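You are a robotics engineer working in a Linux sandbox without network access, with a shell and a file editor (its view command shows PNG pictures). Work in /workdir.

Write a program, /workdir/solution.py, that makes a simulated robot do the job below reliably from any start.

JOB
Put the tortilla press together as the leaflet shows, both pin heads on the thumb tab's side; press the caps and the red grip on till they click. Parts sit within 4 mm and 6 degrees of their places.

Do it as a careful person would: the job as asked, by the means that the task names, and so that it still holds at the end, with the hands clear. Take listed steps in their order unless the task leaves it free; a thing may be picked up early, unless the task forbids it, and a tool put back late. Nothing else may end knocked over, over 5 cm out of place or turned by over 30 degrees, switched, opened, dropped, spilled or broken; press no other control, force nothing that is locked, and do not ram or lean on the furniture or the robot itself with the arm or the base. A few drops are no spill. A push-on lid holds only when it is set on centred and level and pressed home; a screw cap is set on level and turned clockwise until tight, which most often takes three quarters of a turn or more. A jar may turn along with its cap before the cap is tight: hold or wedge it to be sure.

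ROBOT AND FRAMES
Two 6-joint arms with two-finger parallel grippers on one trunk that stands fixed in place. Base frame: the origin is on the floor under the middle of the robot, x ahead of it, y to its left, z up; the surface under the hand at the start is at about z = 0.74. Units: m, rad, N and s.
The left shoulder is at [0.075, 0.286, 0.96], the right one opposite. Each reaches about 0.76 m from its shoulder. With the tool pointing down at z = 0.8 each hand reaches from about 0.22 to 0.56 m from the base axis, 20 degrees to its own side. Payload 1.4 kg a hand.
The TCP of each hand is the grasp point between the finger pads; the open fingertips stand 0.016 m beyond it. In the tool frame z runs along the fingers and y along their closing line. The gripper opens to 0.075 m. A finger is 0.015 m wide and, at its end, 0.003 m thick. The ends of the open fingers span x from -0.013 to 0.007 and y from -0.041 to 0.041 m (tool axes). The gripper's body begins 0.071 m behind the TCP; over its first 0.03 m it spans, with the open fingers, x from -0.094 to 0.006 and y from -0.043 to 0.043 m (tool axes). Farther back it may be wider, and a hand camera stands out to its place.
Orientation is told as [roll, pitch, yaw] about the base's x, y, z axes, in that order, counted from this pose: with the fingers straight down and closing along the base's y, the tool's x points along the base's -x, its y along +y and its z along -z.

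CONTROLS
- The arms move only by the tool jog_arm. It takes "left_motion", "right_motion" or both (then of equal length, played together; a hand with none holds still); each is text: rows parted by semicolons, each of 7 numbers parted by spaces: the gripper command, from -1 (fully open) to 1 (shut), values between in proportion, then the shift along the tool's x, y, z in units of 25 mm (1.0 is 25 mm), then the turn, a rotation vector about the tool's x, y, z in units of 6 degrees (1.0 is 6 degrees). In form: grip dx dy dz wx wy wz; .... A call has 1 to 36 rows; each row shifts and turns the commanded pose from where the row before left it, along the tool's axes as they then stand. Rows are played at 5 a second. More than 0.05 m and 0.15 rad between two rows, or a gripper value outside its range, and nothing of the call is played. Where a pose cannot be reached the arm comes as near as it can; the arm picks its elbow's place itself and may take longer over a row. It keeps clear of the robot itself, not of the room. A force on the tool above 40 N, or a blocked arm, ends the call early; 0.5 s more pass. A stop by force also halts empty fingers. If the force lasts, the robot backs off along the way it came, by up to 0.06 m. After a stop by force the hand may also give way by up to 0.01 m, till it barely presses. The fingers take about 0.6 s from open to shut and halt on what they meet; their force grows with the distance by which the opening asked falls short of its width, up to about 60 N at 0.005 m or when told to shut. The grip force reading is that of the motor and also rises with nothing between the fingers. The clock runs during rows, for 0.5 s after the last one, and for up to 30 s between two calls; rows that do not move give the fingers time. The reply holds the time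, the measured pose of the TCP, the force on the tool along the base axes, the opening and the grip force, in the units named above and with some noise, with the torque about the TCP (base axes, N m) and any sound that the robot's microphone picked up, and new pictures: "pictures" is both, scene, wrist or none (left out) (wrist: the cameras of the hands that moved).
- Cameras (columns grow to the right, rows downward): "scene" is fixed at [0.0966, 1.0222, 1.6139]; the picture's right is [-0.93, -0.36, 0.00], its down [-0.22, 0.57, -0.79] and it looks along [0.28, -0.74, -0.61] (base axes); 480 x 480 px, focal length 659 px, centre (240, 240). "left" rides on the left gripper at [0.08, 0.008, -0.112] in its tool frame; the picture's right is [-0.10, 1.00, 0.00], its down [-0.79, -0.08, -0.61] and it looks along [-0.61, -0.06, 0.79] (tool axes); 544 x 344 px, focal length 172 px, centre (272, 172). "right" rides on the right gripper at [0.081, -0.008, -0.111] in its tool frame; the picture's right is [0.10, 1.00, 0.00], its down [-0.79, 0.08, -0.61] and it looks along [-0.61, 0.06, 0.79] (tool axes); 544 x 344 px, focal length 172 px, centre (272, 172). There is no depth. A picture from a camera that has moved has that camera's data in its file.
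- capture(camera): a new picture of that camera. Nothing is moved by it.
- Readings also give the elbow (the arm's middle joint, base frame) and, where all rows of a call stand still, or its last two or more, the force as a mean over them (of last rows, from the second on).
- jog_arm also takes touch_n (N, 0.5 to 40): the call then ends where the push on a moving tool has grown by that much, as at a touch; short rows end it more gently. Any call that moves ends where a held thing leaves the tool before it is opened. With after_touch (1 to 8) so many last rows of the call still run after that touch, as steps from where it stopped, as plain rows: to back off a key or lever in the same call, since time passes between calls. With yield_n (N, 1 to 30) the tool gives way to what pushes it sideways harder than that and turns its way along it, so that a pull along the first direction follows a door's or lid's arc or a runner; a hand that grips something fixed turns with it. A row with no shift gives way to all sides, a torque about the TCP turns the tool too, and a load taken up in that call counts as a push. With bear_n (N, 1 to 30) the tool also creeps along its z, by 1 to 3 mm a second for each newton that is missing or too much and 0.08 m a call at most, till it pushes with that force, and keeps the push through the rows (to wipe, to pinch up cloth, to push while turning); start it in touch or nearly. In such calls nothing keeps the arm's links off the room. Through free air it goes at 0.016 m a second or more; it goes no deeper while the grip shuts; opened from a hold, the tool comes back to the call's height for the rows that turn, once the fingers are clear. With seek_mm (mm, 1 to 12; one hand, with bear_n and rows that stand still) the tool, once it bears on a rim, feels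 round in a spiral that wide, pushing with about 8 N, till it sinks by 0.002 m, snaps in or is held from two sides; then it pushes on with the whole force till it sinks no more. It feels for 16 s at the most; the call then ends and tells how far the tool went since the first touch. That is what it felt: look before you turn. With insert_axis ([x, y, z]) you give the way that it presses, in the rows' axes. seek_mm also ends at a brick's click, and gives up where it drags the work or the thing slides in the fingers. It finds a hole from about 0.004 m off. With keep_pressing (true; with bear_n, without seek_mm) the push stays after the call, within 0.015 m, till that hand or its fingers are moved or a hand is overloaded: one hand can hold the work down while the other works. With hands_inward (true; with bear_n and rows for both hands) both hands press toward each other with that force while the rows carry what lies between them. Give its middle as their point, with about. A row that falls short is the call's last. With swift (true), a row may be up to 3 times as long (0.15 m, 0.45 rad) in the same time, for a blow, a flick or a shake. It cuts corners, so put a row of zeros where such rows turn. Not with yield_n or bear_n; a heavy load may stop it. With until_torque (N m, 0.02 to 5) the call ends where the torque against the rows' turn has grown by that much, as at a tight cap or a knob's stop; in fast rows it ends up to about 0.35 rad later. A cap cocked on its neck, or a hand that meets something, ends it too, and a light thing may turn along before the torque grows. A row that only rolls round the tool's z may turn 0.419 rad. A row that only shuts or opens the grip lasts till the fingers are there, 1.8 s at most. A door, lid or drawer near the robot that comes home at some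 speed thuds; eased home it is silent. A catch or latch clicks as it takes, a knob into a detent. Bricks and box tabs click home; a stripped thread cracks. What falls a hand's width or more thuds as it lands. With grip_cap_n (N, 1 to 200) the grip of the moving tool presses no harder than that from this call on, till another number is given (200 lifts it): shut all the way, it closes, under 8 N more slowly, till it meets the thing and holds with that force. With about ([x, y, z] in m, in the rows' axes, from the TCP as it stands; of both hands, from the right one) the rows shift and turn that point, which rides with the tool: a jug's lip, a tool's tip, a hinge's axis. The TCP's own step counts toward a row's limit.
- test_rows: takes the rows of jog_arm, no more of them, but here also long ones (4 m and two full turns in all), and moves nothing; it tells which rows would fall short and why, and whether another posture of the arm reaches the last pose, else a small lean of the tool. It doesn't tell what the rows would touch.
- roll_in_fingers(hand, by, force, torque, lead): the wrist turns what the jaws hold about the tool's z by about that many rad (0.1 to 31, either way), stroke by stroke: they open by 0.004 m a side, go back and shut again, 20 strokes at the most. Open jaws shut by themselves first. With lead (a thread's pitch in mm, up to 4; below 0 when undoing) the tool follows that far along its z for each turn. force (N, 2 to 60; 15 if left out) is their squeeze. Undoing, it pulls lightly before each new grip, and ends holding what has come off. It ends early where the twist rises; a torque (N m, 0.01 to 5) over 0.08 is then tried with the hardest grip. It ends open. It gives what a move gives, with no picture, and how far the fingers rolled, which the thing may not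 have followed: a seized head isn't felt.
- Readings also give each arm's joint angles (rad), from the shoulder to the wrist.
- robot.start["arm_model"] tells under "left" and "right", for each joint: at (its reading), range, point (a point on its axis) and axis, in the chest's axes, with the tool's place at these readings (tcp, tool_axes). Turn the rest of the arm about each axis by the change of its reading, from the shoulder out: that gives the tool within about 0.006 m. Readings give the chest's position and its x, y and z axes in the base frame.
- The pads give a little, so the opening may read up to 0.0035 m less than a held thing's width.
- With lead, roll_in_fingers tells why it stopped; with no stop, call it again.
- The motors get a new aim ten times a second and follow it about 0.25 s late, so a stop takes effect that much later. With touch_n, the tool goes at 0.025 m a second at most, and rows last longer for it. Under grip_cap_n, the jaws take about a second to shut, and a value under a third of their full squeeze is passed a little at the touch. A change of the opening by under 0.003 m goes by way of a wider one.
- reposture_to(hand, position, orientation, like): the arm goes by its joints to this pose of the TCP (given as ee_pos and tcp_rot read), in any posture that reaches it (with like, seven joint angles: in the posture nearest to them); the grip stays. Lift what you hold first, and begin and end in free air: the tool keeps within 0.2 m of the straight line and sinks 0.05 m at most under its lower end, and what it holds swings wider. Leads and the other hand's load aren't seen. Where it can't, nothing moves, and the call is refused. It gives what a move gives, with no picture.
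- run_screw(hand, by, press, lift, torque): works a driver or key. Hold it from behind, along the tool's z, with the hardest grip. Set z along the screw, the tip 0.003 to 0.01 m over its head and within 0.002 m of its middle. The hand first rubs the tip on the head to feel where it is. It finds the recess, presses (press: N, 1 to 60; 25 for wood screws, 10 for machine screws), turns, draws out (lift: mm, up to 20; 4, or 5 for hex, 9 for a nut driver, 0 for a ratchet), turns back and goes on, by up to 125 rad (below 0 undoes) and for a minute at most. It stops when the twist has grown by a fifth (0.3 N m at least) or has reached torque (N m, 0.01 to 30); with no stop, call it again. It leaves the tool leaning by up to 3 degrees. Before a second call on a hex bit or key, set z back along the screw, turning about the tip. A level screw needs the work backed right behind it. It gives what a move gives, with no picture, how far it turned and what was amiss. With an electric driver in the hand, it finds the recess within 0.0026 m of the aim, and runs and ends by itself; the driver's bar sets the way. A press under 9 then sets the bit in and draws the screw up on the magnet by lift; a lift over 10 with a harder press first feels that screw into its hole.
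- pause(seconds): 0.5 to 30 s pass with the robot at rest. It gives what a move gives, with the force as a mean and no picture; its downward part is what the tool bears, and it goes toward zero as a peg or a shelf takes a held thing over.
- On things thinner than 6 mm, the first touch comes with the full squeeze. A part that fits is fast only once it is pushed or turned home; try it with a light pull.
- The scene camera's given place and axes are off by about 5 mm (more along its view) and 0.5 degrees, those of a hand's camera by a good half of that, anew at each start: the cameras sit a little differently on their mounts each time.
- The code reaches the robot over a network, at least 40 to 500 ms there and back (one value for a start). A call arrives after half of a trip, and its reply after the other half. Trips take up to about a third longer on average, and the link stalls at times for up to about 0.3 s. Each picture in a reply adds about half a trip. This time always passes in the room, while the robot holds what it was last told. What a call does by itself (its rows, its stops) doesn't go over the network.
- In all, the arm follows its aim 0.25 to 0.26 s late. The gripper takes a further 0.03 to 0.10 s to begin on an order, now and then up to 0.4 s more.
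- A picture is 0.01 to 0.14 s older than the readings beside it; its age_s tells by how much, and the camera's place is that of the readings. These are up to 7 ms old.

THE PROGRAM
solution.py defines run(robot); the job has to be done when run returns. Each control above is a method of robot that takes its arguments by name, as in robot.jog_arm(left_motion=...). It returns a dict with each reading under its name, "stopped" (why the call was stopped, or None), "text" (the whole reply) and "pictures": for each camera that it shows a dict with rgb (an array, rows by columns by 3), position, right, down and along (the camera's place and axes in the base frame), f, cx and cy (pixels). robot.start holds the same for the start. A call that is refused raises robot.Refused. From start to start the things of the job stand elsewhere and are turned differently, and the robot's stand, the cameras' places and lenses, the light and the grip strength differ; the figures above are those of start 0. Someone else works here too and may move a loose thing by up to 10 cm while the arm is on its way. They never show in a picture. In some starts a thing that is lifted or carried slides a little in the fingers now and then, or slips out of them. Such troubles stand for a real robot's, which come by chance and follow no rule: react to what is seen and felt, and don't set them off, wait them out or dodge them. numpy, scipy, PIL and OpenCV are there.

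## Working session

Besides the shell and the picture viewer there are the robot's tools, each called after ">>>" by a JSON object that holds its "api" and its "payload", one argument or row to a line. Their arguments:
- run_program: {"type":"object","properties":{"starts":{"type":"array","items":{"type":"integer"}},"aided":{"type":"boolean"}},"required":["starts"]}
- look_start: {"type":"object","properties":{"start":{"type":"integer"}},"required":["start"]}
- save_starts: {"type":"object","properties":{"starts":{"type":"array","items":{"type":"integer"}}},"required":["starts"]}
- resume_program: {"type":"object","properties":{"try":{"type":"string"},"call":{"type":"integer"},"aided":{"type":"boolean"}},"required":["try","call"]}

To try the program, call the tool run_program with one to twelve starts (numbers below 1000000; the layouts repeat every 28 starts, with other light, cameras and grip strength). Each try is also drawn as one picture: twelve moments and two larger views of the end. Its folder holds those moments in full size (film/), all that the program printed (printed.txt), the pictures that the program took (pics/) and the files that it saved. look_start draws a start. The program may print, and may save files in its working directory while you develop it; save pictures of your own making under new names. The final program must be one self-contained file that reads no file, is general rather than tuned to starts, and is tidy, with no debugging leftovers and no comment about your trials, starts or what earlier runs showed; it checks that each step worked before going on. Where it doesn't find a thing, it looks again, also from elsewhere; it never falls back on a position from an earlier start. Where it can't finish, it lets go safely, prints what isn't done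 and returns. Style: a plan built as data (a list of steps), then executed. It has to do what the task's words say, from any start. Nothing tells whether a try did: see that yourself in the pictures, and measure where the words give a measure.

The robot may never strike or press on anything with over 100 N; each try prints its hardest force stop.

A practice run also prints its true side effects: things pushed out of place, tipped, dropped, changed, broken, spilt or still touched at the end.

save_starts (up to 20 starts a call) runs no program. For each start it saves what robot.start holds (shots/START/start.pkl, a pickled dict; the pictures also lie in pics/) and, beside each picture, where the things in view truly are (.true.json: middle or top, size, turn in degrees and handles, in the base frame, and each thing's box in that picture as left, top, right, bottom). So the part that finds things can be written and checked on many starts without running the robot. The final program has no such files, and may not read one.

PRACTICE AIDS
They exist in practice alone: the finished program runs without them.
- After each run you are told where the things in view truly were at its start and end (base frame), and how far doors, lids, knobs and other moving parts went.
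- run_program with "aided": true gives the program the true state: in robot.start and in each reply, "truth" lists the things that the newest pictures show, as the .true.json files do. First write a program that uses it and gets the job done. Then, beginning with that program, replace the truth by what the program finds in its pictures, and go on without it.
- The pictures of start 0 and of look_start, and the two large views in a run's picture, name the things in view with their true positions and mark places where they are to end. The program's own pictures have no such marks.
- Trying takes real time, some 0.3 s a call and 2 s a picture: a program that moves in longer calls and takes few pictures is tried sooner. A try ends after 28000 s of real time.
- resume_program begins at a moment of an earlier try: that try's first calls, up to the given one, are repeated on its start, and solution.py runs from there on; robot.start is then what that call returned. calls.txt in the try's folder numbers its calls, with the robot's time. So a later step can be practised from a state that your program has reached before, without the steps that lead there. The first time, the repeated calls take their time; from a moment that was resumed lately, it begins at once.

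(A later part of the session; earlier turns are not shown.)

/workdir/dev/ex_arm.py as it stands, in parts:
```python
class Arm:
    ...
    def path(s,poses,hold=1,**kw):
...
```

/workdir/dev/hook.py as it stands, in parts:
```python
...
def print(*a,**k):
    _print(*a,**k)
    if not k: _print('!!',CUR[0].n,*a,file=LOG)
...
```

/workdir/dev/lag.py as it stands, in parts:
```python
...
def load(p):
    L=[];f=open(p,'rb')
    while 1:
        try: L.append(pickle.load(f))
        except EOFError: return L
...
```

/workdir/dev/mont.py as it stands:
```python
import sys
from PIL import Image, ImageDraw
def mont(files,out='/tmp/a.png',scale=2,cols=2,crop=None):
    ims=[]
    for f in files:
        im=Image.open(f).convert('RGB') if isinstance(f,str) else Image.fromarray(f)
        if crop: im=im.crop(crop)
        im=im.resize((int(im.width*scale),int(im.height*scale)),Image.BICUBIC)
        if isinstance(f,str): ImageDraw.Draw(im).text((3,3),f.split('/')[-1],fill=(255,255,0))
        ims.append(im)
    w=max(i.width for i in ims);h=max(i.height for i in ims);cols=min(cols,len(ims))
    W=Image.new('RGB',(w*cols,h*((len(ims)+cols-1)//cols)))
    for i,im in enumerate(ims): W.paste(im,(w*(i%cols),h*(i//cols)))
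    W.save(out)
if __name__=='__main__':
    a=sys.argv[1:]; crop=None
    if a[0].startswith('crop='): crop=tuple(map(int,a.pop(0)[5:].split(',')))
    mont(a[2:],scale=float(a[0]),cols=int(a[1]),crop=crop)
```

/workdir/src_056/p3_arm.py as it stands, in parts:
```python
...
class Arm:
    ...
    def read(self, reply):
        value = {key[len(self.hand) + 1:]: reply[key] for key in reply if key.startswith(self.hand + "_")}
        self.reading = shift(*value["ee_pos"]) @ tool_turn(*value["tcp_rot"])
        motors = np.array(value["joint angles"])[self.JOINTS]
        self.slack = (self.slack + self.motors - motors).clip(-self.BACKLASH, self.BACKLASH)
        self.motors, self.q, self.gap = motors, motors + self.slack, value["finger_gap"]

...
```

>>> {"api": "run_program", "payload": {
  "starts": [16800,16801,16802,16803,16804,16805,16806,16807,16808,16809,16810,16811],
  "aided": false
}}

```text
start 16800: the program ran to its end; ended at 956 s after 735 calls; force stops 0; side effects: none; picture: runs/059_start16800/film.png
truly, at the start (base frame, m): press base middle [0.528, -0.013, 0.775], turned -88.0 degrees; press lid middle [0.519, 0.335, 0.769], turned -81.0 degrees; press lever middle [0.529, 0.212, 0.767], turned -81.0 degrees; brass pin middle [0.442, -0.211, 0.757], turned -179.0 degrees; brass pin middle [0.497, -0.21, 0.757], turned -179.0 degrees; lever grip middle [0.604, -0.204, 0.759], turned -179.0 degrees; pin cap middle [0.55, -0.161, 0.757], turned -179.0 degrees; pin cap middle [0.552, -0.221, 0.757], turned -179.0 degrees; pin board middle [0.517, -0.205, 0.746], turned -89.0 degrees; lid board middle [0.516, 0.297, 0.748], turned -81.0 degrees
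truly, at the end (base frame, m): press base middle [0.355, 0.001, 0.775], turned -94.0 degrees; press lid middle [0.369, -0.003, 0.773], turned -94.0 degrees; press lever middle [0.349, 0.002, 0.797], turned -94.0 degrees; brass pin middle [0.452, -0.006, 0.77], turned -3.0 degrees; lever grip middle [0.432, -0.004, 0.795], turned -94.0 degrees; pin cap middle [0.26, 0.047, 0.796], turned 176.0 degrees; pin cap middle [0.454, 0.035, 0.77], turned 177.0 degrees; lid board middle [0.516, 0.297, 0.748], turned -81.0 degrees; pin board middle [0.525, -0.198, 0.746], turned -89.0 degrees
The press is put together.

start 16801: the program ran to its end; ended at 1088 s after 739 calls; force stops 1, the hardest at 40 N; side effects: none; picture: runs/059_start16801/film.png
truly, at the start (base frame, m): press base middle [0.503, 0.013, 0.775], turned -85.0 degrees; press lid middle [0.539, 0.321, 0.769], turned -87.0 degrees; press lever middle [0.536, 0.198, 0.767], turned -87.0 degrees; brass pin middle [0.45, -0.209, 0.757], turned -180.0 degrees; brass pin middle [0.505, -0.209, 0.757], turned -180.0 degrees; lever grip middle [0.612, -0.205, 0.759], turned -180.0 degrees; pin cap middle [0.559, -0.162, 0.757], turned 180.0 degrees; pin cap middle [0.559, -0.222, 0.757], turned 180.0 degrees; lid board middle [0.532, 0.283, 0.748], turned -87.0 degrees; pin board middle [0.525, -0.205, 0.746], turned -90.0 degrees
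truly, at the end (base frame, m): press base middle [0.35, -0.003, 0.775], turned -89.0 degrees; press lid middle [0.365, -0.006, 0.773], turned -89.0 degrees; press lever middle [0.344, -0.003, 0.797], turned -89.0 degrees; brass pin middle [0.447, -0.003, 0.77], turned -179.0 degrees; brass pin middle [0.253, -0.005, 0.796], turned 1.0 degrees; lever grip middle [0.428, -0.001, 0.795], turned -89.0 degrees; pin cap middle [0.252, 0.036, 0.796], turned -179.0 degrees; pin cap middle [0.446, 0.038, 0.77], turned -179.0 degrees; lid board middle [0.532, 0.283, 0.748], turned -87.0 degrees; pin board middle [0.524, -0.207, 0.746], turned -90.0 degrees
draw the base within reach: the left hand was held back on its way
The press is put together.

start 16802: the program ran to its end; ended at 1251 s after 695 calls; force stops 0; side effects: none; picture: runs/059_start16802/film.png
truly, at the start (base frame, m): press base middle [0.509, 0.019, 0.775], turned -107.0 degrees; press lid middle [0.531, 0.329, 0.769], turned -89.0 degrees; press lever middle [0.523, 0.206, 0.767], turned -89.0 degrees; brass pin middle [0.45, -0.209, 0.757], turned -180.0 degrees; brass pin middle [0.505, -0.209, 0.757], turned -180.0 degrees; lever grip middle [0.612, -0.205, 0.759], turned -180.0 degrees; pin cap middle [0.559, -0.162, 0.757], turned 180.0 degrees; pin cap middle [0.559, -0.222, 0.757], turned 180.0 degrees; lid board middle [0.522, 0.291, 0.748], turned -89.0 degrees; pin board middle [0.525, -0.205, 0.746], turned -90.0 degrees
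truly, at the end (base frame, m): press base middle [0.364, 0.008, 0.775], turned -91.0 degrees; press lid middle [0.379, 0.004, 0.773], turned -90.0 degrees; press lever middle [0.358, 0.008, 0.797], turned -91.0 degrees; brass pin middle [0.462, 0.006, 0.77], turned 179.0 degrees; brass pin middle [0.267, 0.008, 0.796], turned 179.0 degrees; lever grip middle [0.441, 0.007, 0.795], turned -91.0 degrees; pin cap middle [0.267, 0.049, 0.796], turned 179.0 degrees; pin cap middle [0.462, 0.047, 0.77], turned 179.0 degrees; lid board middle [0.522, 0.291, 0.748], turned -89.0 degrees; pin board middle [0.524, -0.205, 0.746], turned -90.0 degrees
The press is put together.

start 16803: the program ran to its end; ended at 1081 s after 690 calls; force stops 0; side effects: none; picture: runs/059_start16803/film.png
truly, at the start (base frame, m): press base middle [0.543, 0.086, 0.775], turned -93.0 degrees; press lid middle [0.527, 0.447, 0.769], turned -84.0 degrees; press lever middle [0.53, 0.324, 0.767], turned -84.0 degrees; brass pin middle [0.45, -0.109, 0.757], turned -180.0 degrees; brass pin middle [0.505, -0.109, 0.757], turned -180.0 degrees; lever grip middle [0.612, -0.105, 0.759], turned -180.0 degrees; pin cap middle [0.559, -0.062, 0.757], turned 180.0 degrees; pin cap middle [0.559, -0.122, 0.757], turned 180.0 degrees; lid board middle [0.522, 0.409, 0.748], turned -84.0 degrees; pin board middle [0.525, -0.105, 0.746], turned -90.0 degrees
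truly, at the end (base frame, m): press base middle [0.366, 0.055, 0.775], turned -88.0 degrees; press lid middle [0.38, 0.053, 0.773], turned -88.0 degrees; press lever middle [0.359, 0.056, 0.797], turned -88.0 degrees; brass pin middle [0.463, 0.058, 0.77], turned 2.0 degrees; lever grip middle [0.443, 0.059, 0.795], turned -88.0 degrees; pin cap middle [0.267, 0.092, 0.796], turned -178.0 degrees; pin cap middle [0.461, 0.099, 0.77], turned -178.0 degrees; lid board middle [0.522, 0.409, 0.748], turned -84.0 degrees; pin board middle [0.524, -0.104, 0.746], turned -90.0 degrees
The press is put together.

start 16804: the program ran to its end; ended at 1029 s after 731 calls; force stops 0; side effects: none; picture: runs/059_start16804/film.png
truly, at the start (base frame, m): press base middle [0.538, 0.056, 0.775], turned -78.0 degrees; press lid middle [0.549, 0.381, 0.769], turned -96.0 degrees; press lever middle [0.525, 0.261, 0.767], turned -96.0 degrees; brass pin middle [0.436, -0.165, 0.757], turned -178.0 degrees; brass pin middle [0.491, -0.163, 0.757], turned -178.0 degrees; lever grip middle [0.598, -0.155, 0.759], turned -178.0 degrees; pin cap middle [0.544, -0.114, 0.757], turned -178.0 degrees; pin cap middle [0.546, -0.174, 0.757], turned -178.0 degrees; pin board middle [0.511, -0.158, 0.746], turned -88.0 degrees; lid board middle [0.535, 0.345, 0.748], turned -96.0 degrees
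truly, at the end (base frame, m): press base middle [0.373, 0.022, 0.775], turned -92.0 degrees; press lid middle [0.387, 0.019, 0.773], turned -92.0 degrees; press lever middle [0.366, 0.023, 0.797], turned -91.0 degrees; brass pin middle [0.47, 0.019, 0.77], turned -2.0 degrees; brass pin middle [0.275, 0.025, 0.796], turned -2.0 degrees; lever grip middle [0.45, 0.021, 0.795], turned -91.0 degrees; pin cap middle [0.277, 0.066, 0.796], turned 178.0 degrees; pin cap middle [0.471, 0.06, 0.77], turned 178.0 degrees; lid board middle [0.535, 0.345, 0.748], turned -96.0 degrees; pin board middle [0.51, -0.158, 0.746], turned -88.0 degrees
The press is put together.

start 16805: the program ran to its end; ended at 949 s after 669 calls; force stops 0; side effects: none; picture: runs/059_start16805/film.png
truly, at the start (base frame, m): press base middle [0.496, 0.085, 0.775], turned -97.0 degrees; press lid middle [0.542, 0.393, 0.769], turned -89.0 degrees; press lever middle [0.535, 0.27, 0.767], turned -89.0 degrees; brass pin middle [0.45, -0.161, 0.757], turned -178.0 degrees; brass pin middle [0.505, -0.159, 0.757], turned -178.0 degrees; lever grip middle [0.612, -0.152, 0.759], turned -179.0 degrees; pin cap middle [0.558, -0.11, 0.757], turned -179.0 degrees; pin cap middle [0.56, -0.17, 0.757], turned -179.0 degrees; lid board middle [0.534, 0.355, 0.748], turned -89.0 degrees; pin board middle [0.525, -0.154, 0.746], turned -89.0 degrees
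truly, at the end (base frame, m): press base middle [0.361, 0.045, 0.775], turned -90.0 degrees; press lid middle [0.375, 0.042, 0.773], turned -89.0 degrees; press lever middle [0.354, 0.045, 0.797], turned -89.0 degrees; brass pin middle [0.457, 0.046, 0.77], turned 0.0 degrees; brass pin middle [0.263, 0.044, 0.796], turned -180.0 degrees; lever grip middle [0.438, 0.046, 0.795], turned -89.0 degrees; pin cap middle [0.457, 0.087, 0.77], turned -180.0 degrees; pin cap middle [0.263, 0.085, 0.796], turned -180.0 degrees; lid board middle [0.534, 0.355, 0.748], turned -89.0 degrees; pin board middle [0.524, -0.154, 0.746], turned -89.0 degrees
The press is put together.

start 16806: the program ran to its end; ended at 902 s after 701 calls; force stops 0; side effects: none; picture: runs/059_start16806/film.png
truly, at the start (base frame, m): press base middle [0.504, 0.044, 0.775], turned -89.0 degrees; press lid middle [0.519, 0.339, 0.769], turned -82.0 degrees; press lever middle [0.527, 0.217, 0.767], turned -82.0 degrees; brass pin middle [0.45, -0.209, 0.757], turned -180.0 degrees; brass pin middle [0.505, -0.209, 0.757], turned -180.0 degrees; lever grip middle [0.612, -0.205, 0.759], turned -180.0 degrees; pin cap middle [0.559, -0.162, 0.757], turned 180.0 degrees; pin cap middle [0.559, -0.222, 0.757], turned 180.0 degrees; lid board middle [0.515, 0.301, 0.748], turned -82.0 degrees; pin board middle [0.525, -0.205, 0.746], turned -90.0 degrees
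truly, at the end (base frame, m): press base middle [0.361, 0.013, 0.775], turned -88.0 degrees; press lid middle [0.375, 0.009, 0.773], turned -88.0 degrees; press lever middle [0.354, 0.013, 0.797], turned -88.0 degrees; brass pin middle [0.457, 0.015, 0.77], turned -178.0 degrees; brass pin middle [0.263, 0.009, 0.796], turned -178.0 degrees; lever grip middle [0.438, 0.016, 0.795], turned -88.0 degrees; pin cap middle [0.456, 0.056, 0.77], turned -178.0 degrees; pin cap middle [0.262, 0.05, 0.796], turned -178.0 degrees; lid board middle [0.515, 0.301, 0.748], turned -82.0 degrees; pin board middle [0.526, -0.206, 0.746], turned -90.0 degrees
The press is put together.

start 16807: the program ran to its end; ended at 1061 s after 759 calls; force stops 0; side effects: none; picture: runs/059_start16807/film.png
truly, at the start (base frame, m): press base middle [0.499, 0.025, 0.775], turned -86.0 degrees; press lid middle [0.526, 0.339, 0.769], turned -86.0 degrees; press lever middle [0.526, 0.216, 0.767], turned -86.0 degrees; brass pin middle [0.45, -0.209, 0.757], turned -180.0 degrees; brass pin middle [0.505, -0.209, 0.757], turned -180.0 degrees; lever grip middle [0.612, -0.205, 0.759], turned -180.0 degrees; pin cap middle [0.559, -0.162, 0.757], turned 180.0 degrees; pin cap middle [0.559, -0.222, 0.757], turned 180.0 degrees; lid board middle [0.52, 0.301, 0.748], turned -86.0 degrees; pin board middle [0.525, -0.205, 0.746], turned -90.0 degrees
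truly, at the end (base frame, m): press base middle [0.363, 0.012, 0.775], turned -87.0 degrees; press lid middle [0.377, 0.009, 0.773], turned -87.0 degrees; press lever middle [0.356, 0.011, 0.797], turned -87.0 degrees; brass pin middle [0.459, 0.016, 0.77], turned -177.0 degrees; brass pin middle [0.265, 0.006, 0.796], turned -177.0 degrees; lever grip middle [0.44, 0.016, 0.795], turned -87.0 degrees; pin cap middle [0.263, 0.047, 0.796], turned -177.0 degrees; pin cap middle [0.457, 0.057, 0.77], turned -177.0 degrees; lid board middle [0.52, 0.301, 0.748], turned -86.0 degrees; pin board middle [0.522, -0.205, 0.746], turned -90.0 degrees
lay the lid into the low fork: the lid has slipped out of the left hand
The press is put together.

start 16808: the program ran to its end; ended at 1111 s after 663 calls; force stops 0; side effects: none; picture: runs/059_start16808/film.png
truly, at the start (base frame, m): press base middle [0.498, 0.05, 0.775], turned -95.0 degrees; press lid middle [0.529, 0.34, 0.769], turned -86.0 degrees; press lever middle [0.527, 0.217, 0.767], turned -86.0 degrees; brass pin middle [0.45, -0.209, 0.757], turned -180.0 degrees; brass pin middle [0.505, -0.209, 0.757], turned -180.0 degrees; lever grip middle [0.612, -0.205, 0.759], turned -180.0 degrees; pin cap middle [0.559, -0.162, 0.757], turned 180.0 degrees; pin cap middle [0.559, -0.222, 0.757], turned 180.0 degrees; lid board middle [0.522, 0.302, 0.748], turned -86.0 degrees; pin board middle [0.525, -0.205, 0.746], turned -90.0 degrees
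truly, at the end (base frame, m): press base middle [0.361, 0.016, 0.775], turned -88.0 degrees; press lid middle [0.375, 0.013, 0.773], turned -87.0 degrees; press lever middle [0.354, 0.016, 0.797], turned -88.0 degrees; brass pin middle [0.457, 0.02, 0.77], turned 2.0 degrees; brass pin middle [0.263, 0.012, 0.796], turned 2.0 degrees; lever grip middle [0.438, 0.019, 0.795], turned -88.0 degrees; pin cap middle [0.262, 0.053, 0.796], turned 2.0 degrees; pin cap middle [0.456, 0.061, 0.77], turned 2.0 degrees; lid board middle [0.522, 0.302, 0.748], turned -86.0 degrees; pin board middle [0.532, -0.203, 0.746], turned -90.0 degrees
The press is put together.

start 16809: the program ran to its end; ended at 990 s after 731 calls; force stops 0; side effects: none; picture: runs/059_start16809/film.png
truly, at the start (base frame, m): press base middle [0.525, 0.09, 0.775], turned -88.0 degrees; press lid middle [0.551, 0.382, 0.769], turned -96.0 degrees; press lever middle [0.528, 0.262, 0.767], turned -96.0 degrees; brass pin middle [0.45, -0.159, 0.757], turned -180.0 degrees; brass pin middle [0.505, -0.159, 0.757], turned -180.0 degrees; lever grip middle [0.612, -0.155, 0.759], turned -180.0 degrees; pin cap middle [0.559, -0.112, 0.757], turned 180.0 degrees; pin cap middle [0.559, -0.172, 0.757], turned 180.0 degrees; lid board middle [0.538, 0.346, 0.748], turned -96.0 degrees; pin board middle [0.525, -0.155, 0.746], turned -90.0 degrees
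truly, at the end (base frame, m): press base middle [0.344, 0.052, 0.775], turned -88.0 degrees; press lid middle [0.359, 0.051, 0.773], turned -88.0 degrees; press lever middle [0.338, 0.053, 0.797], turned -88.0 degrees; brass pin middle [0.441, 0.055, 0.77], turned -178.0 degrees; brass pin middle [0.247, 0.048, 0.796], turned -178.0 degrees; lever grip middle [0.422, 0.056, 0.795], turned -88.0 degrees; pin cap middle [0.246, 0.089, 0.796], turned 2.0 degrees; pin cap middle [0.44, 0.096, 0.77], turned -178.0 degrees; lid board middle [0.538, 0.346, 0.748], turned -96.0 degrees; pin board middle [0.525, -0.155, 0.746], turned -90.0 degrees
The press is put together.

start 16810: the program ran to its end; ended at 1022 s after 747 calls; force stops 0; side effects: none; picture: runs/059_start16810/film.png
truly, at the start (base frame, m): press base middle [0.517, 0.026, 0.775], turned -92.0 degrees; press lid middle [0.533, 0.342, 0.769], turned -86.0 degrees; press lever middle [0.532, 0.219, 0.767], turned -86.0 degrees; brass pin middle [0.443, -0.216, 0.757], turned -176.0 degrees; brass pin middle [0.498, -0.213, 0.757], turned -176.0 degrees; lever grip middle [0.605, -0.202, 0.759], turned -177.0 degrees; pin cap middle [0.55, -0.162, 0.757], turned -177.0 degrees; pin cap middle [0.553, -0.222, 0.757], turned -177.0 degrees; lid board middle [0.526, 0.304, 0.748], turned -86.0 degrees; pin board middle [0.518, -0.207, 0.746], turned -87.0 degrees
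truly, at the end (base frame, m): press base middle [0.363, 0.009, 0.775], turned -89.0 degrees; press lid middle [0.378, 0.006, 0.773], turned -88.0 degrees; press lever middle [0.356, 0.009, 0.797], turned -88.0 degrees; brass pin middle [0.46, 0.011, 0.77], turned -179.0 degrees; brass pin middle [0.265, 0.007, 0.796], turned -179.0 degrees; lever grip middle [0.44, 0.012, 0.795], turned -88.0 degrees; pin cap middle [0.264, 0.048, 0.796], turned -179.0 degrees; pin cap middle [0.459, 0.052, 0.77], turned -179.0 degrees; lid board middle [0.526, 0.304, 0.748], turned -86.0 degrees; pin board middle [0.523, -0.206, 0.746], turned -87.0 degrees
The press is put together.

start 16811: the program ran to its end; ended at 1192 s after 747 calls; force stops 0; side effects: none; picture: runs/059_start16811/film.png
truly, at the start (base frame, m): press base middle [0.535, 0.124, 0.775], turned -99.0 degrees; press lid middle [0.536, 0.43, 0.769], turned -92.0 degrees; press lever middle [0.522, 0.308, 0.767], turned -92.0 degrees; brass pin middle [0.45, -0.109, 0.757], turned -180.0 degrees; brass pin middle [0.505, -0.109, 0.757], turned -180.0 degrees; lever grip middle [0.612, -0.105, 0.759], turned -180.0 degrees; pin cap middle [0.559, -0.062, 0.757], turned 180.0 degrees; pin cap middle [0.559, -0.122, 0.757], turned 180.0 degrees; pin board middle [0.525, -0.105, 0.746], turned -90.0 degrees; lid board middle [0.525, 0.393, 0.748], turned -92.0 degrees
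truly, at the end (base frame, m): press base middle [0.363, 0.066, 0.775], turned -88.0 degrees; press lid middle [0.378, 0.063, 0.773], turned -88.0 degrees; press lever middle [0.356, 0.066, 0.797], turned -88.0 degrees; brass pin middle [0.46, 0.068, 0.77], turned -178.0 degrees; brass pin middle [0.265, 0.062, 0.796], turned -178.0 degrees; lever grip middle [0.44, 0.069, 0.795], turned -88.0 degrees; pin cap middle [0.264, 0.103, 0.796], turned -178.0 degrees; pin cap middle [0.459, 0.109, 0.77], turned 2.0 degrees; lid board middle [0.526, 0.393, 0.748], turned -92.0 degrees; pin board middle [0.528, -0.104, 0.746], turned -90.0 degrees
The press is put together.
```

```bash
cd /workdir && head -60 runs/059_start16801/calls.txt | tr '\n' ';'; echo; ls runs/059_start16801/pics/*.png | sed 's/.*\///' | sort -n | head -24 | tr '\n' ' '; ls runs/059_start16801/film; python3 - <<'EOF'
import json,glob,os,numpy as np
np.set_printoptions(precision=3,suppress=True)
fs=sorted(glob.glob('runs/059_start16801/pics/*.json'),key=lambda s:int(os.path.basename(s).split('_')[0]))[:20]
for f in fs:
    j=json.load(open(f));print(os.path.basename(f),np.array(j['position']),np.array(j['along']))
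EOF
```

```text
1 1.5 s reposture_to;2 2.8 s jog_arm;3 4.0 s reposture_to;4 5.2 s jog_arm;5 5.4 s capture;6 11.9 s capture;7 17.4 s jog_arm;8 18.4 s reposture_to;9 19.5 s jog_arm;10 22.9 s jog_arm;11 24.5 s jog_arm;12 24.8 s capture;13 27.0 s jog_arm;14 27.3 s capture;15 29.1 s jog_arm;16 30.8 s jog_arm;17 32.4 s jog_arm;18 32.7 s capture;19 35.1 s jog_arm;20 35.3 s capture;21 37.3 s jog_arm;22 39.3 s jog_arm;23 39.5 s capture;24 41.5 s jog_arm;25 43.5 s jog_arm;26 45.2 s jog_arm;27 47.6 s jog_arm;28 48.5 s reposture_to;29 49.7 s jog_arm;30 50.9 s jog_arm;31 52.1 s jog_arm;32 53.0 s reposture_to;33 54.2 s jog_arm;34 55.8 s jog_arm;35 57.4 s jog_arm;36 57.8 s capture;37 60.1 s jog_arm;38 60.4 s capture;39 63.0 s jog_arm;40 63.2 s capture;41 65.2 s jog_arm;42 67.1 s jog_arm;43 67.4 s capture;44 71.8 s jog_arm;45 73.1 s jog_arm;46 74.3 s jog_arm;47 75.5 s jog_arm;48 77.5 s jog_arm;49 79.2 s jog_arm;50 81.7 s jog_arm;51 81.9 s capture;52 87.2 s jog_arm;53 89.0 s jog_arm;54 89.2 s capture;55 92.0 s jog_arm;56 92.2 s capture;57 94.2 s jog_arm;58 95.8 s jog_arm;59 96.0 s capture;60 98.0 s jog_arm;
000_left.png 000_right.png 000_scene.png 006_left.png 007_right.png 016_left.png 018_left.png 023_left.png 026_left.png 029_left.png 045_left.png 048_left.png 050_left.png 054_left.png 064_left.png 068_left.png 070_left.png 074_left.png 077_left.png 080_left.png 087_left.png 091_right.png 094_left.png 095_right.png 00_0s.png
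01_35s.png
02_87s.png
03_125s.png
04_177s.png
05_252s.png
06_389s.png
07_536s.png
08_664s.png
09_776s.png
10_961s.png
11_1088s.png
000_left.json [0.234 0.123 1.102] [ 0.615 -0.061 -0.786]
000_scene.json [ 0.207 -0.502  1.696] [ 0.245  0.519 -0.819]
000_right.json [ 0.174 -0.482  1.077] [ 0.605  0.05  -0.795]
006_left.json [0.358 0.23  1.058] [ 0.723 -0.051 -0.689]
007_right.json [ 0.359 -0.228  1.058] [ 0.742  0.077 -0.666]
016_left.json [0.307 0.    0.973] [ 0.691  0.011 -0.723]
018_left.json [0.322 0.007 0.944] [ 0.696  0.035 -0.717]
023_left.json [0.318 0.006 0.942] [ 0.689  0.036 -0.724]
026_left.json [0.319 0.005 0.905] [ 0.688  0.037 -0.725]
029_left.json [0.318 0.005 0.904] [ 0.688  0.036 -0.725]
045_left.json [0.315 0.01  0.978] [ 0.69   0.029 -0.723]
048_left.json [0.313 0.008 0.944] [ 0.686  0.021 -0.727]
050_left.json [0.311 0.009 0.908] [ 0.688  0.019 -0.725]
054_left.json [0.312 0.009 0.908] [ 0.689  0.02  -0.725]
064_left.json [0.159 0.007 0.979] [ 0.722 -0.001 -0.691]
068_left.json [0.427 0.327 0.94 ] [ 0.778 -0.002 -0.628]
070_left.json [0.432 0.319 0.894] [ 0.76  -0.002 -0.65 ]
074_left.json [0.432 0.322 0.895] [ 0.761  0.007 -0.648]
077_left.json [0.434 0.325 0.876] [ 0.771  0.004 -0.637]
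080_left.json [0.432 0.323 0.871] [ 0.763  0.003 -0.647]
```

```bash
cd /workdir && P=runs/059_start16801/pics; python3 dev/mont.py 1.0 2 $P/023_left.png $P/026_left.png $P/029_left.png $P/045_left.png $P/050_left.png $P/054_left.png
```

```text
(no output)
```

View /tmp/a.png

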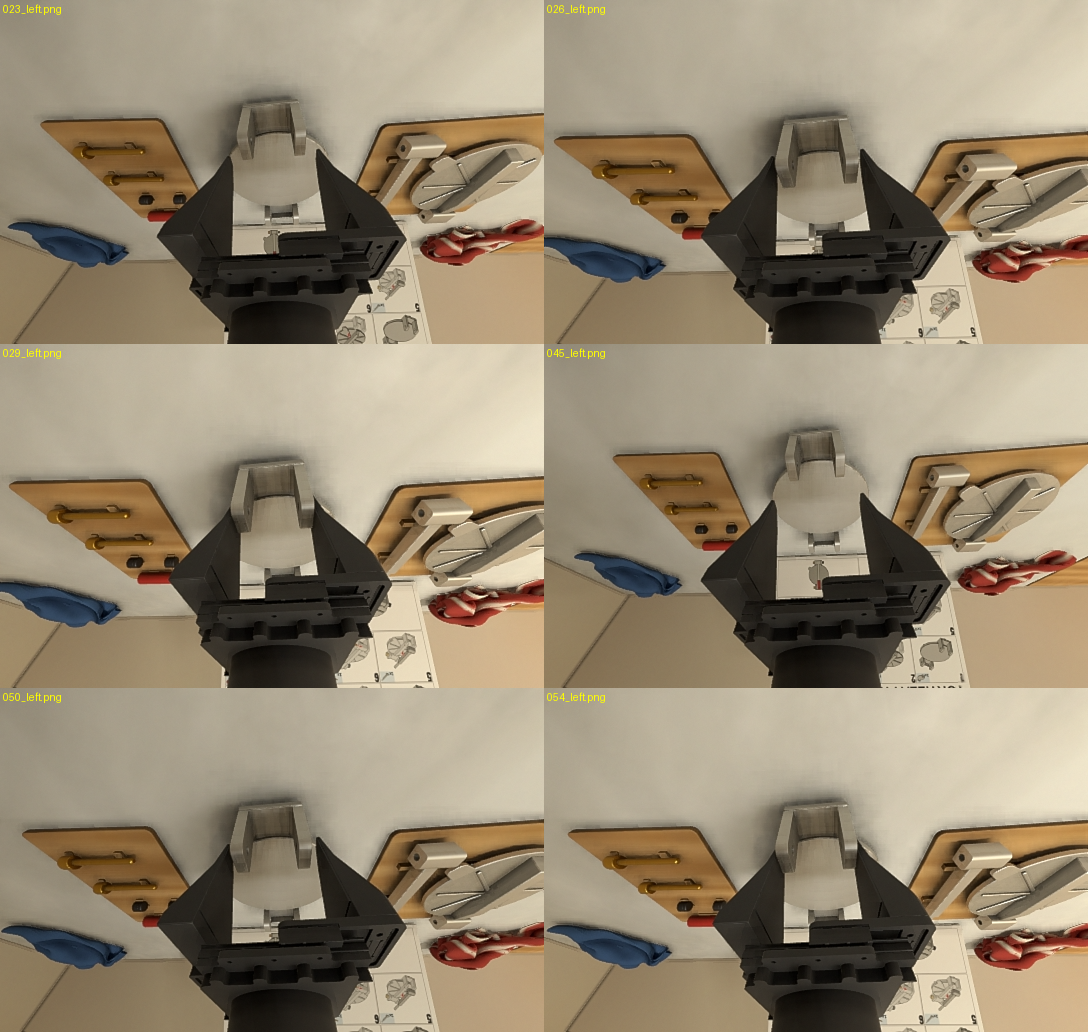

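```bash
cd /workdir && python3 - <<'EOF'
import glob,re
for run in sorted(glob.glob('runs/05[2348]_*')):
    L=open(run+'/dev.txt').read().split('\n')
    for i,l in enumerate(L):
        if l.startswith('> put_back') and any(x.startswith('> drag') for x in L[max(0,i-45):i]) and 'base' in ''.join(L[i-4:i]) :
            js=[x for x in L[i-6:i] if re.match(r'\d+ jog_',x)]
            print(run[-11:],' => '.join(re.sub(r'\s+',' ',re.sub(r'^\d+ jog_ | gap \S+','',x)) for x in js[-3:][(1 if len(js)>2 else 0):]));break
EOF
ls dev/replay.py && head -20 dev/replay.py
```

```text
2_start5613 l p[256.2 45.3 803.1] F[6.3, -2.4, -4.4] => l p[250.8 47. 803.2] F[1.9, 3.0, -2.6]
2_start5617 l p[253.7 71.6 806.7] F[6.7, 7.8, 7.7] => l p[240.8 57.9 806.7] F[4.5, 3.3, 8.0]
2_start5618 l p[340.1 -14.5 806.7] F[7.7, -4.2, -0.9] => l p[330.4 -14.7 806.4] F[8.8, -3.7, -1.9]
3_start5624 r p[257. -65. 802.3] F[10.1, -3.9, 2.6] => r p[247.8 -58.8 802.6] F[3.0, -6.4, 1.4]
3_start5625 r p[252.4 -20.1 798.5] F[6.5, 3.8, -0.1] => r p[241. -18.9 800.9] F[6.0, 3.3, -2.5]
3_start8413 l p[258.3 44.7 803.1] F[7.2, -1.2, -3.0] => l p[248.4 45.5 803.9] F[7.7, -0.5, -5.8]
_start11217 l p[252.4 65. 803.1] F[8.1, 3.9, 4.7] => l p[243.2 60.6 803.7] F[7.2, 0.2, -1.3]
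_start11218 l p[336.4 -15.9 803.4] F[8.2, -4.0, -2.1] => l p[326.5 -15.5 802.8] F[7.7, -4.8, -2.5]
_start11218 l p[335.1 -15.4 804. ] F[7.1, -4.0, -1.3] => l p[327.4 -15.1 803.7] F[7.9, -3.4, -3.1]
8_start5622 r p[256.6 0.8 808.1] F[9.0, 2.2, -2.4] => r p[255.2 0.5 807.2] F[-0.1, -3.5, 0.2]
dev/replay.py
# usage: python3 dev/replay.py RUNDIR from to  -> solution.py that replays the plays of calls from+1..to and prints truth
import sys,glob
run,a,b=sys.argv[1],int(sys.argv[2]),int(sys.argv[3])
s=''.join(open(p).read() for p in sorted(glob.glob('/workdir/src/p[1-3]_*.py')))
s+='''
import pickle,glob
def run(robot):
    R='/workdir/runs/%s/';A,B=%d,%d
    d=pickle.load(open(sorted(glob.glob(R+'state_*.pkl'))[-1],'rb'))
    arms={h:Arm(d['start'],h) for h in HANDS}
    f=open(R+'rec.pkl','rb');recs=[]
    try:
        while 1: recs.append(pickle.load(f))
    except EOFError: pass
    def truth(o,tag):
        print(tag,'L',np.round(np.array(o['left_ee_pos'])*1000,1),np.round(np.degrees(o['left_tcp_rot']),1),'R',np.round(np.array(o['right_ee_pos'])*1000,1),np.round(np.degrees(o['right_tcp_rot']),1))
        for t in o.get('truth',[]):
            if any(k in str(t.get('name')) for k in ('cap','pin','base')): print('    ',{k:v for k,v in t.items() if k not in('box','size')})
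    grips={'left':1.0,'right':1-8/75}
    o=robot.jog_arm(left_motion='1 0 0 0 0 0 0',pictures='both');truth(o,'start')
```

```bash
cd /workdir && cat > solution.py <<'EOF'
def run(robot):
    print(robot.start["stopped"])
    print("\n".join(l for l in robot.start["text"].splitlines() if not l.startswith(("right", "chest"))))
EOF
```

```text
(no output)
```

>>> {"api": "resume_program", "payload": {
  "try": "059_start16801",
  "call": 24
}}

```text
start 16801: the program ran to its end; ended at 42 s after 0 calls; force stops 1, the hardest at 40 N; side effects: press base is still touched; picture: runs/060_start16801/film.png
truly, at the start (base frame, m): press base middle [0.503, 0.013, 0.775], turned -85.0 degrees; press lid middle [0.539, 0.321, 0.769], turned -87.0 degrees; press lever middle [0.536, 0.198, 0.767], turned -87.0 degrees; brass pin middle [0.45, -0.209, 0.757], turned -180.0 degrees; brass pin middle [0.505, -0.209, 0.757], turned -180.0 degrees; lever grip middle [0.612, -0.205, 0.759], turned -180.0 degrees; pin cap middle [0.559, -0.162, 0.757], turned 180.0 degrees; pin cap middle [0.559, -0.222, 0.757], turned 180.0 degrees; lid board middle [0.532, 0.283, 0.748], turned -87.0 degrees; pin board middle [0.525, -0.205, 0.746], turned -90.0 degrees
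truly, at the end (base frame, m): press base middle [0.497, 0.013, 0.776], turned -86.0 degrees; press lid middle [0.539, 0.321, 0.769], turned -87.0 degrees; press lever middle [0.536, 0.198, 0.767], turned -87.0 degrees; brass pin middle [0.45, -0.209, 0.757], turned -180.0 degrees; brass pin middle [0.505, -0.209, 0.757], turned -180.0 degrees; lever grip middle [0.612, -0.205, 0.759], turned -180.0 degrees; pin cap middle [0.559, -0.162, 0.757], turned 180.0 degrees; pin cap middle [0.559, -0.222, 0.757], turned 180.0 degrees; pin board middle [0.525, -0.205, 0.746], turned -90.0 degrees; lid board middle [0.532, 0.283, 0.748], turned -87.0 degrees; tortilla press leaflet middle [0.781, 0.108, 0.873], turned -89.0 degrees
stopped in row 4 (left hand): the force on the tool passed its limit at 40 N (the readings are from after the stop); the commanded pose is now the measured one
time_s: 41.5
left_ee_pos: [0.4026, 0.0116, 0.8012]
left_tcp_rot: [0.009, -0.152, 0.11]
left_ft_force: [-3.4, 0.8, -1.3]
left_torque: [0.36, 0.07, -0.14]
left_finger_gap: 0.062
left_grasp_force: 57.8
left_joint angles: [0.672, 0.848, 0.0, 1.321, 0.871, 1.682, 0.778]
left_elbow: [0.232, 0.1636, 1.1352]
left joints allow a turn about the tool's z of: [2.967, -1.222]
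stops so far: 1, the hardest at 40 N
stopped in row 4 (left hand): the force on the tool passed its limit at 40 N (the readings are from after the stop); the commanded pose is now the measured one
```

```bash
cd /workdir && cp solution_059.py solution.py && cmp solution.py runs/059_start16801/solution.py && echo restored
```

```text
restored
```

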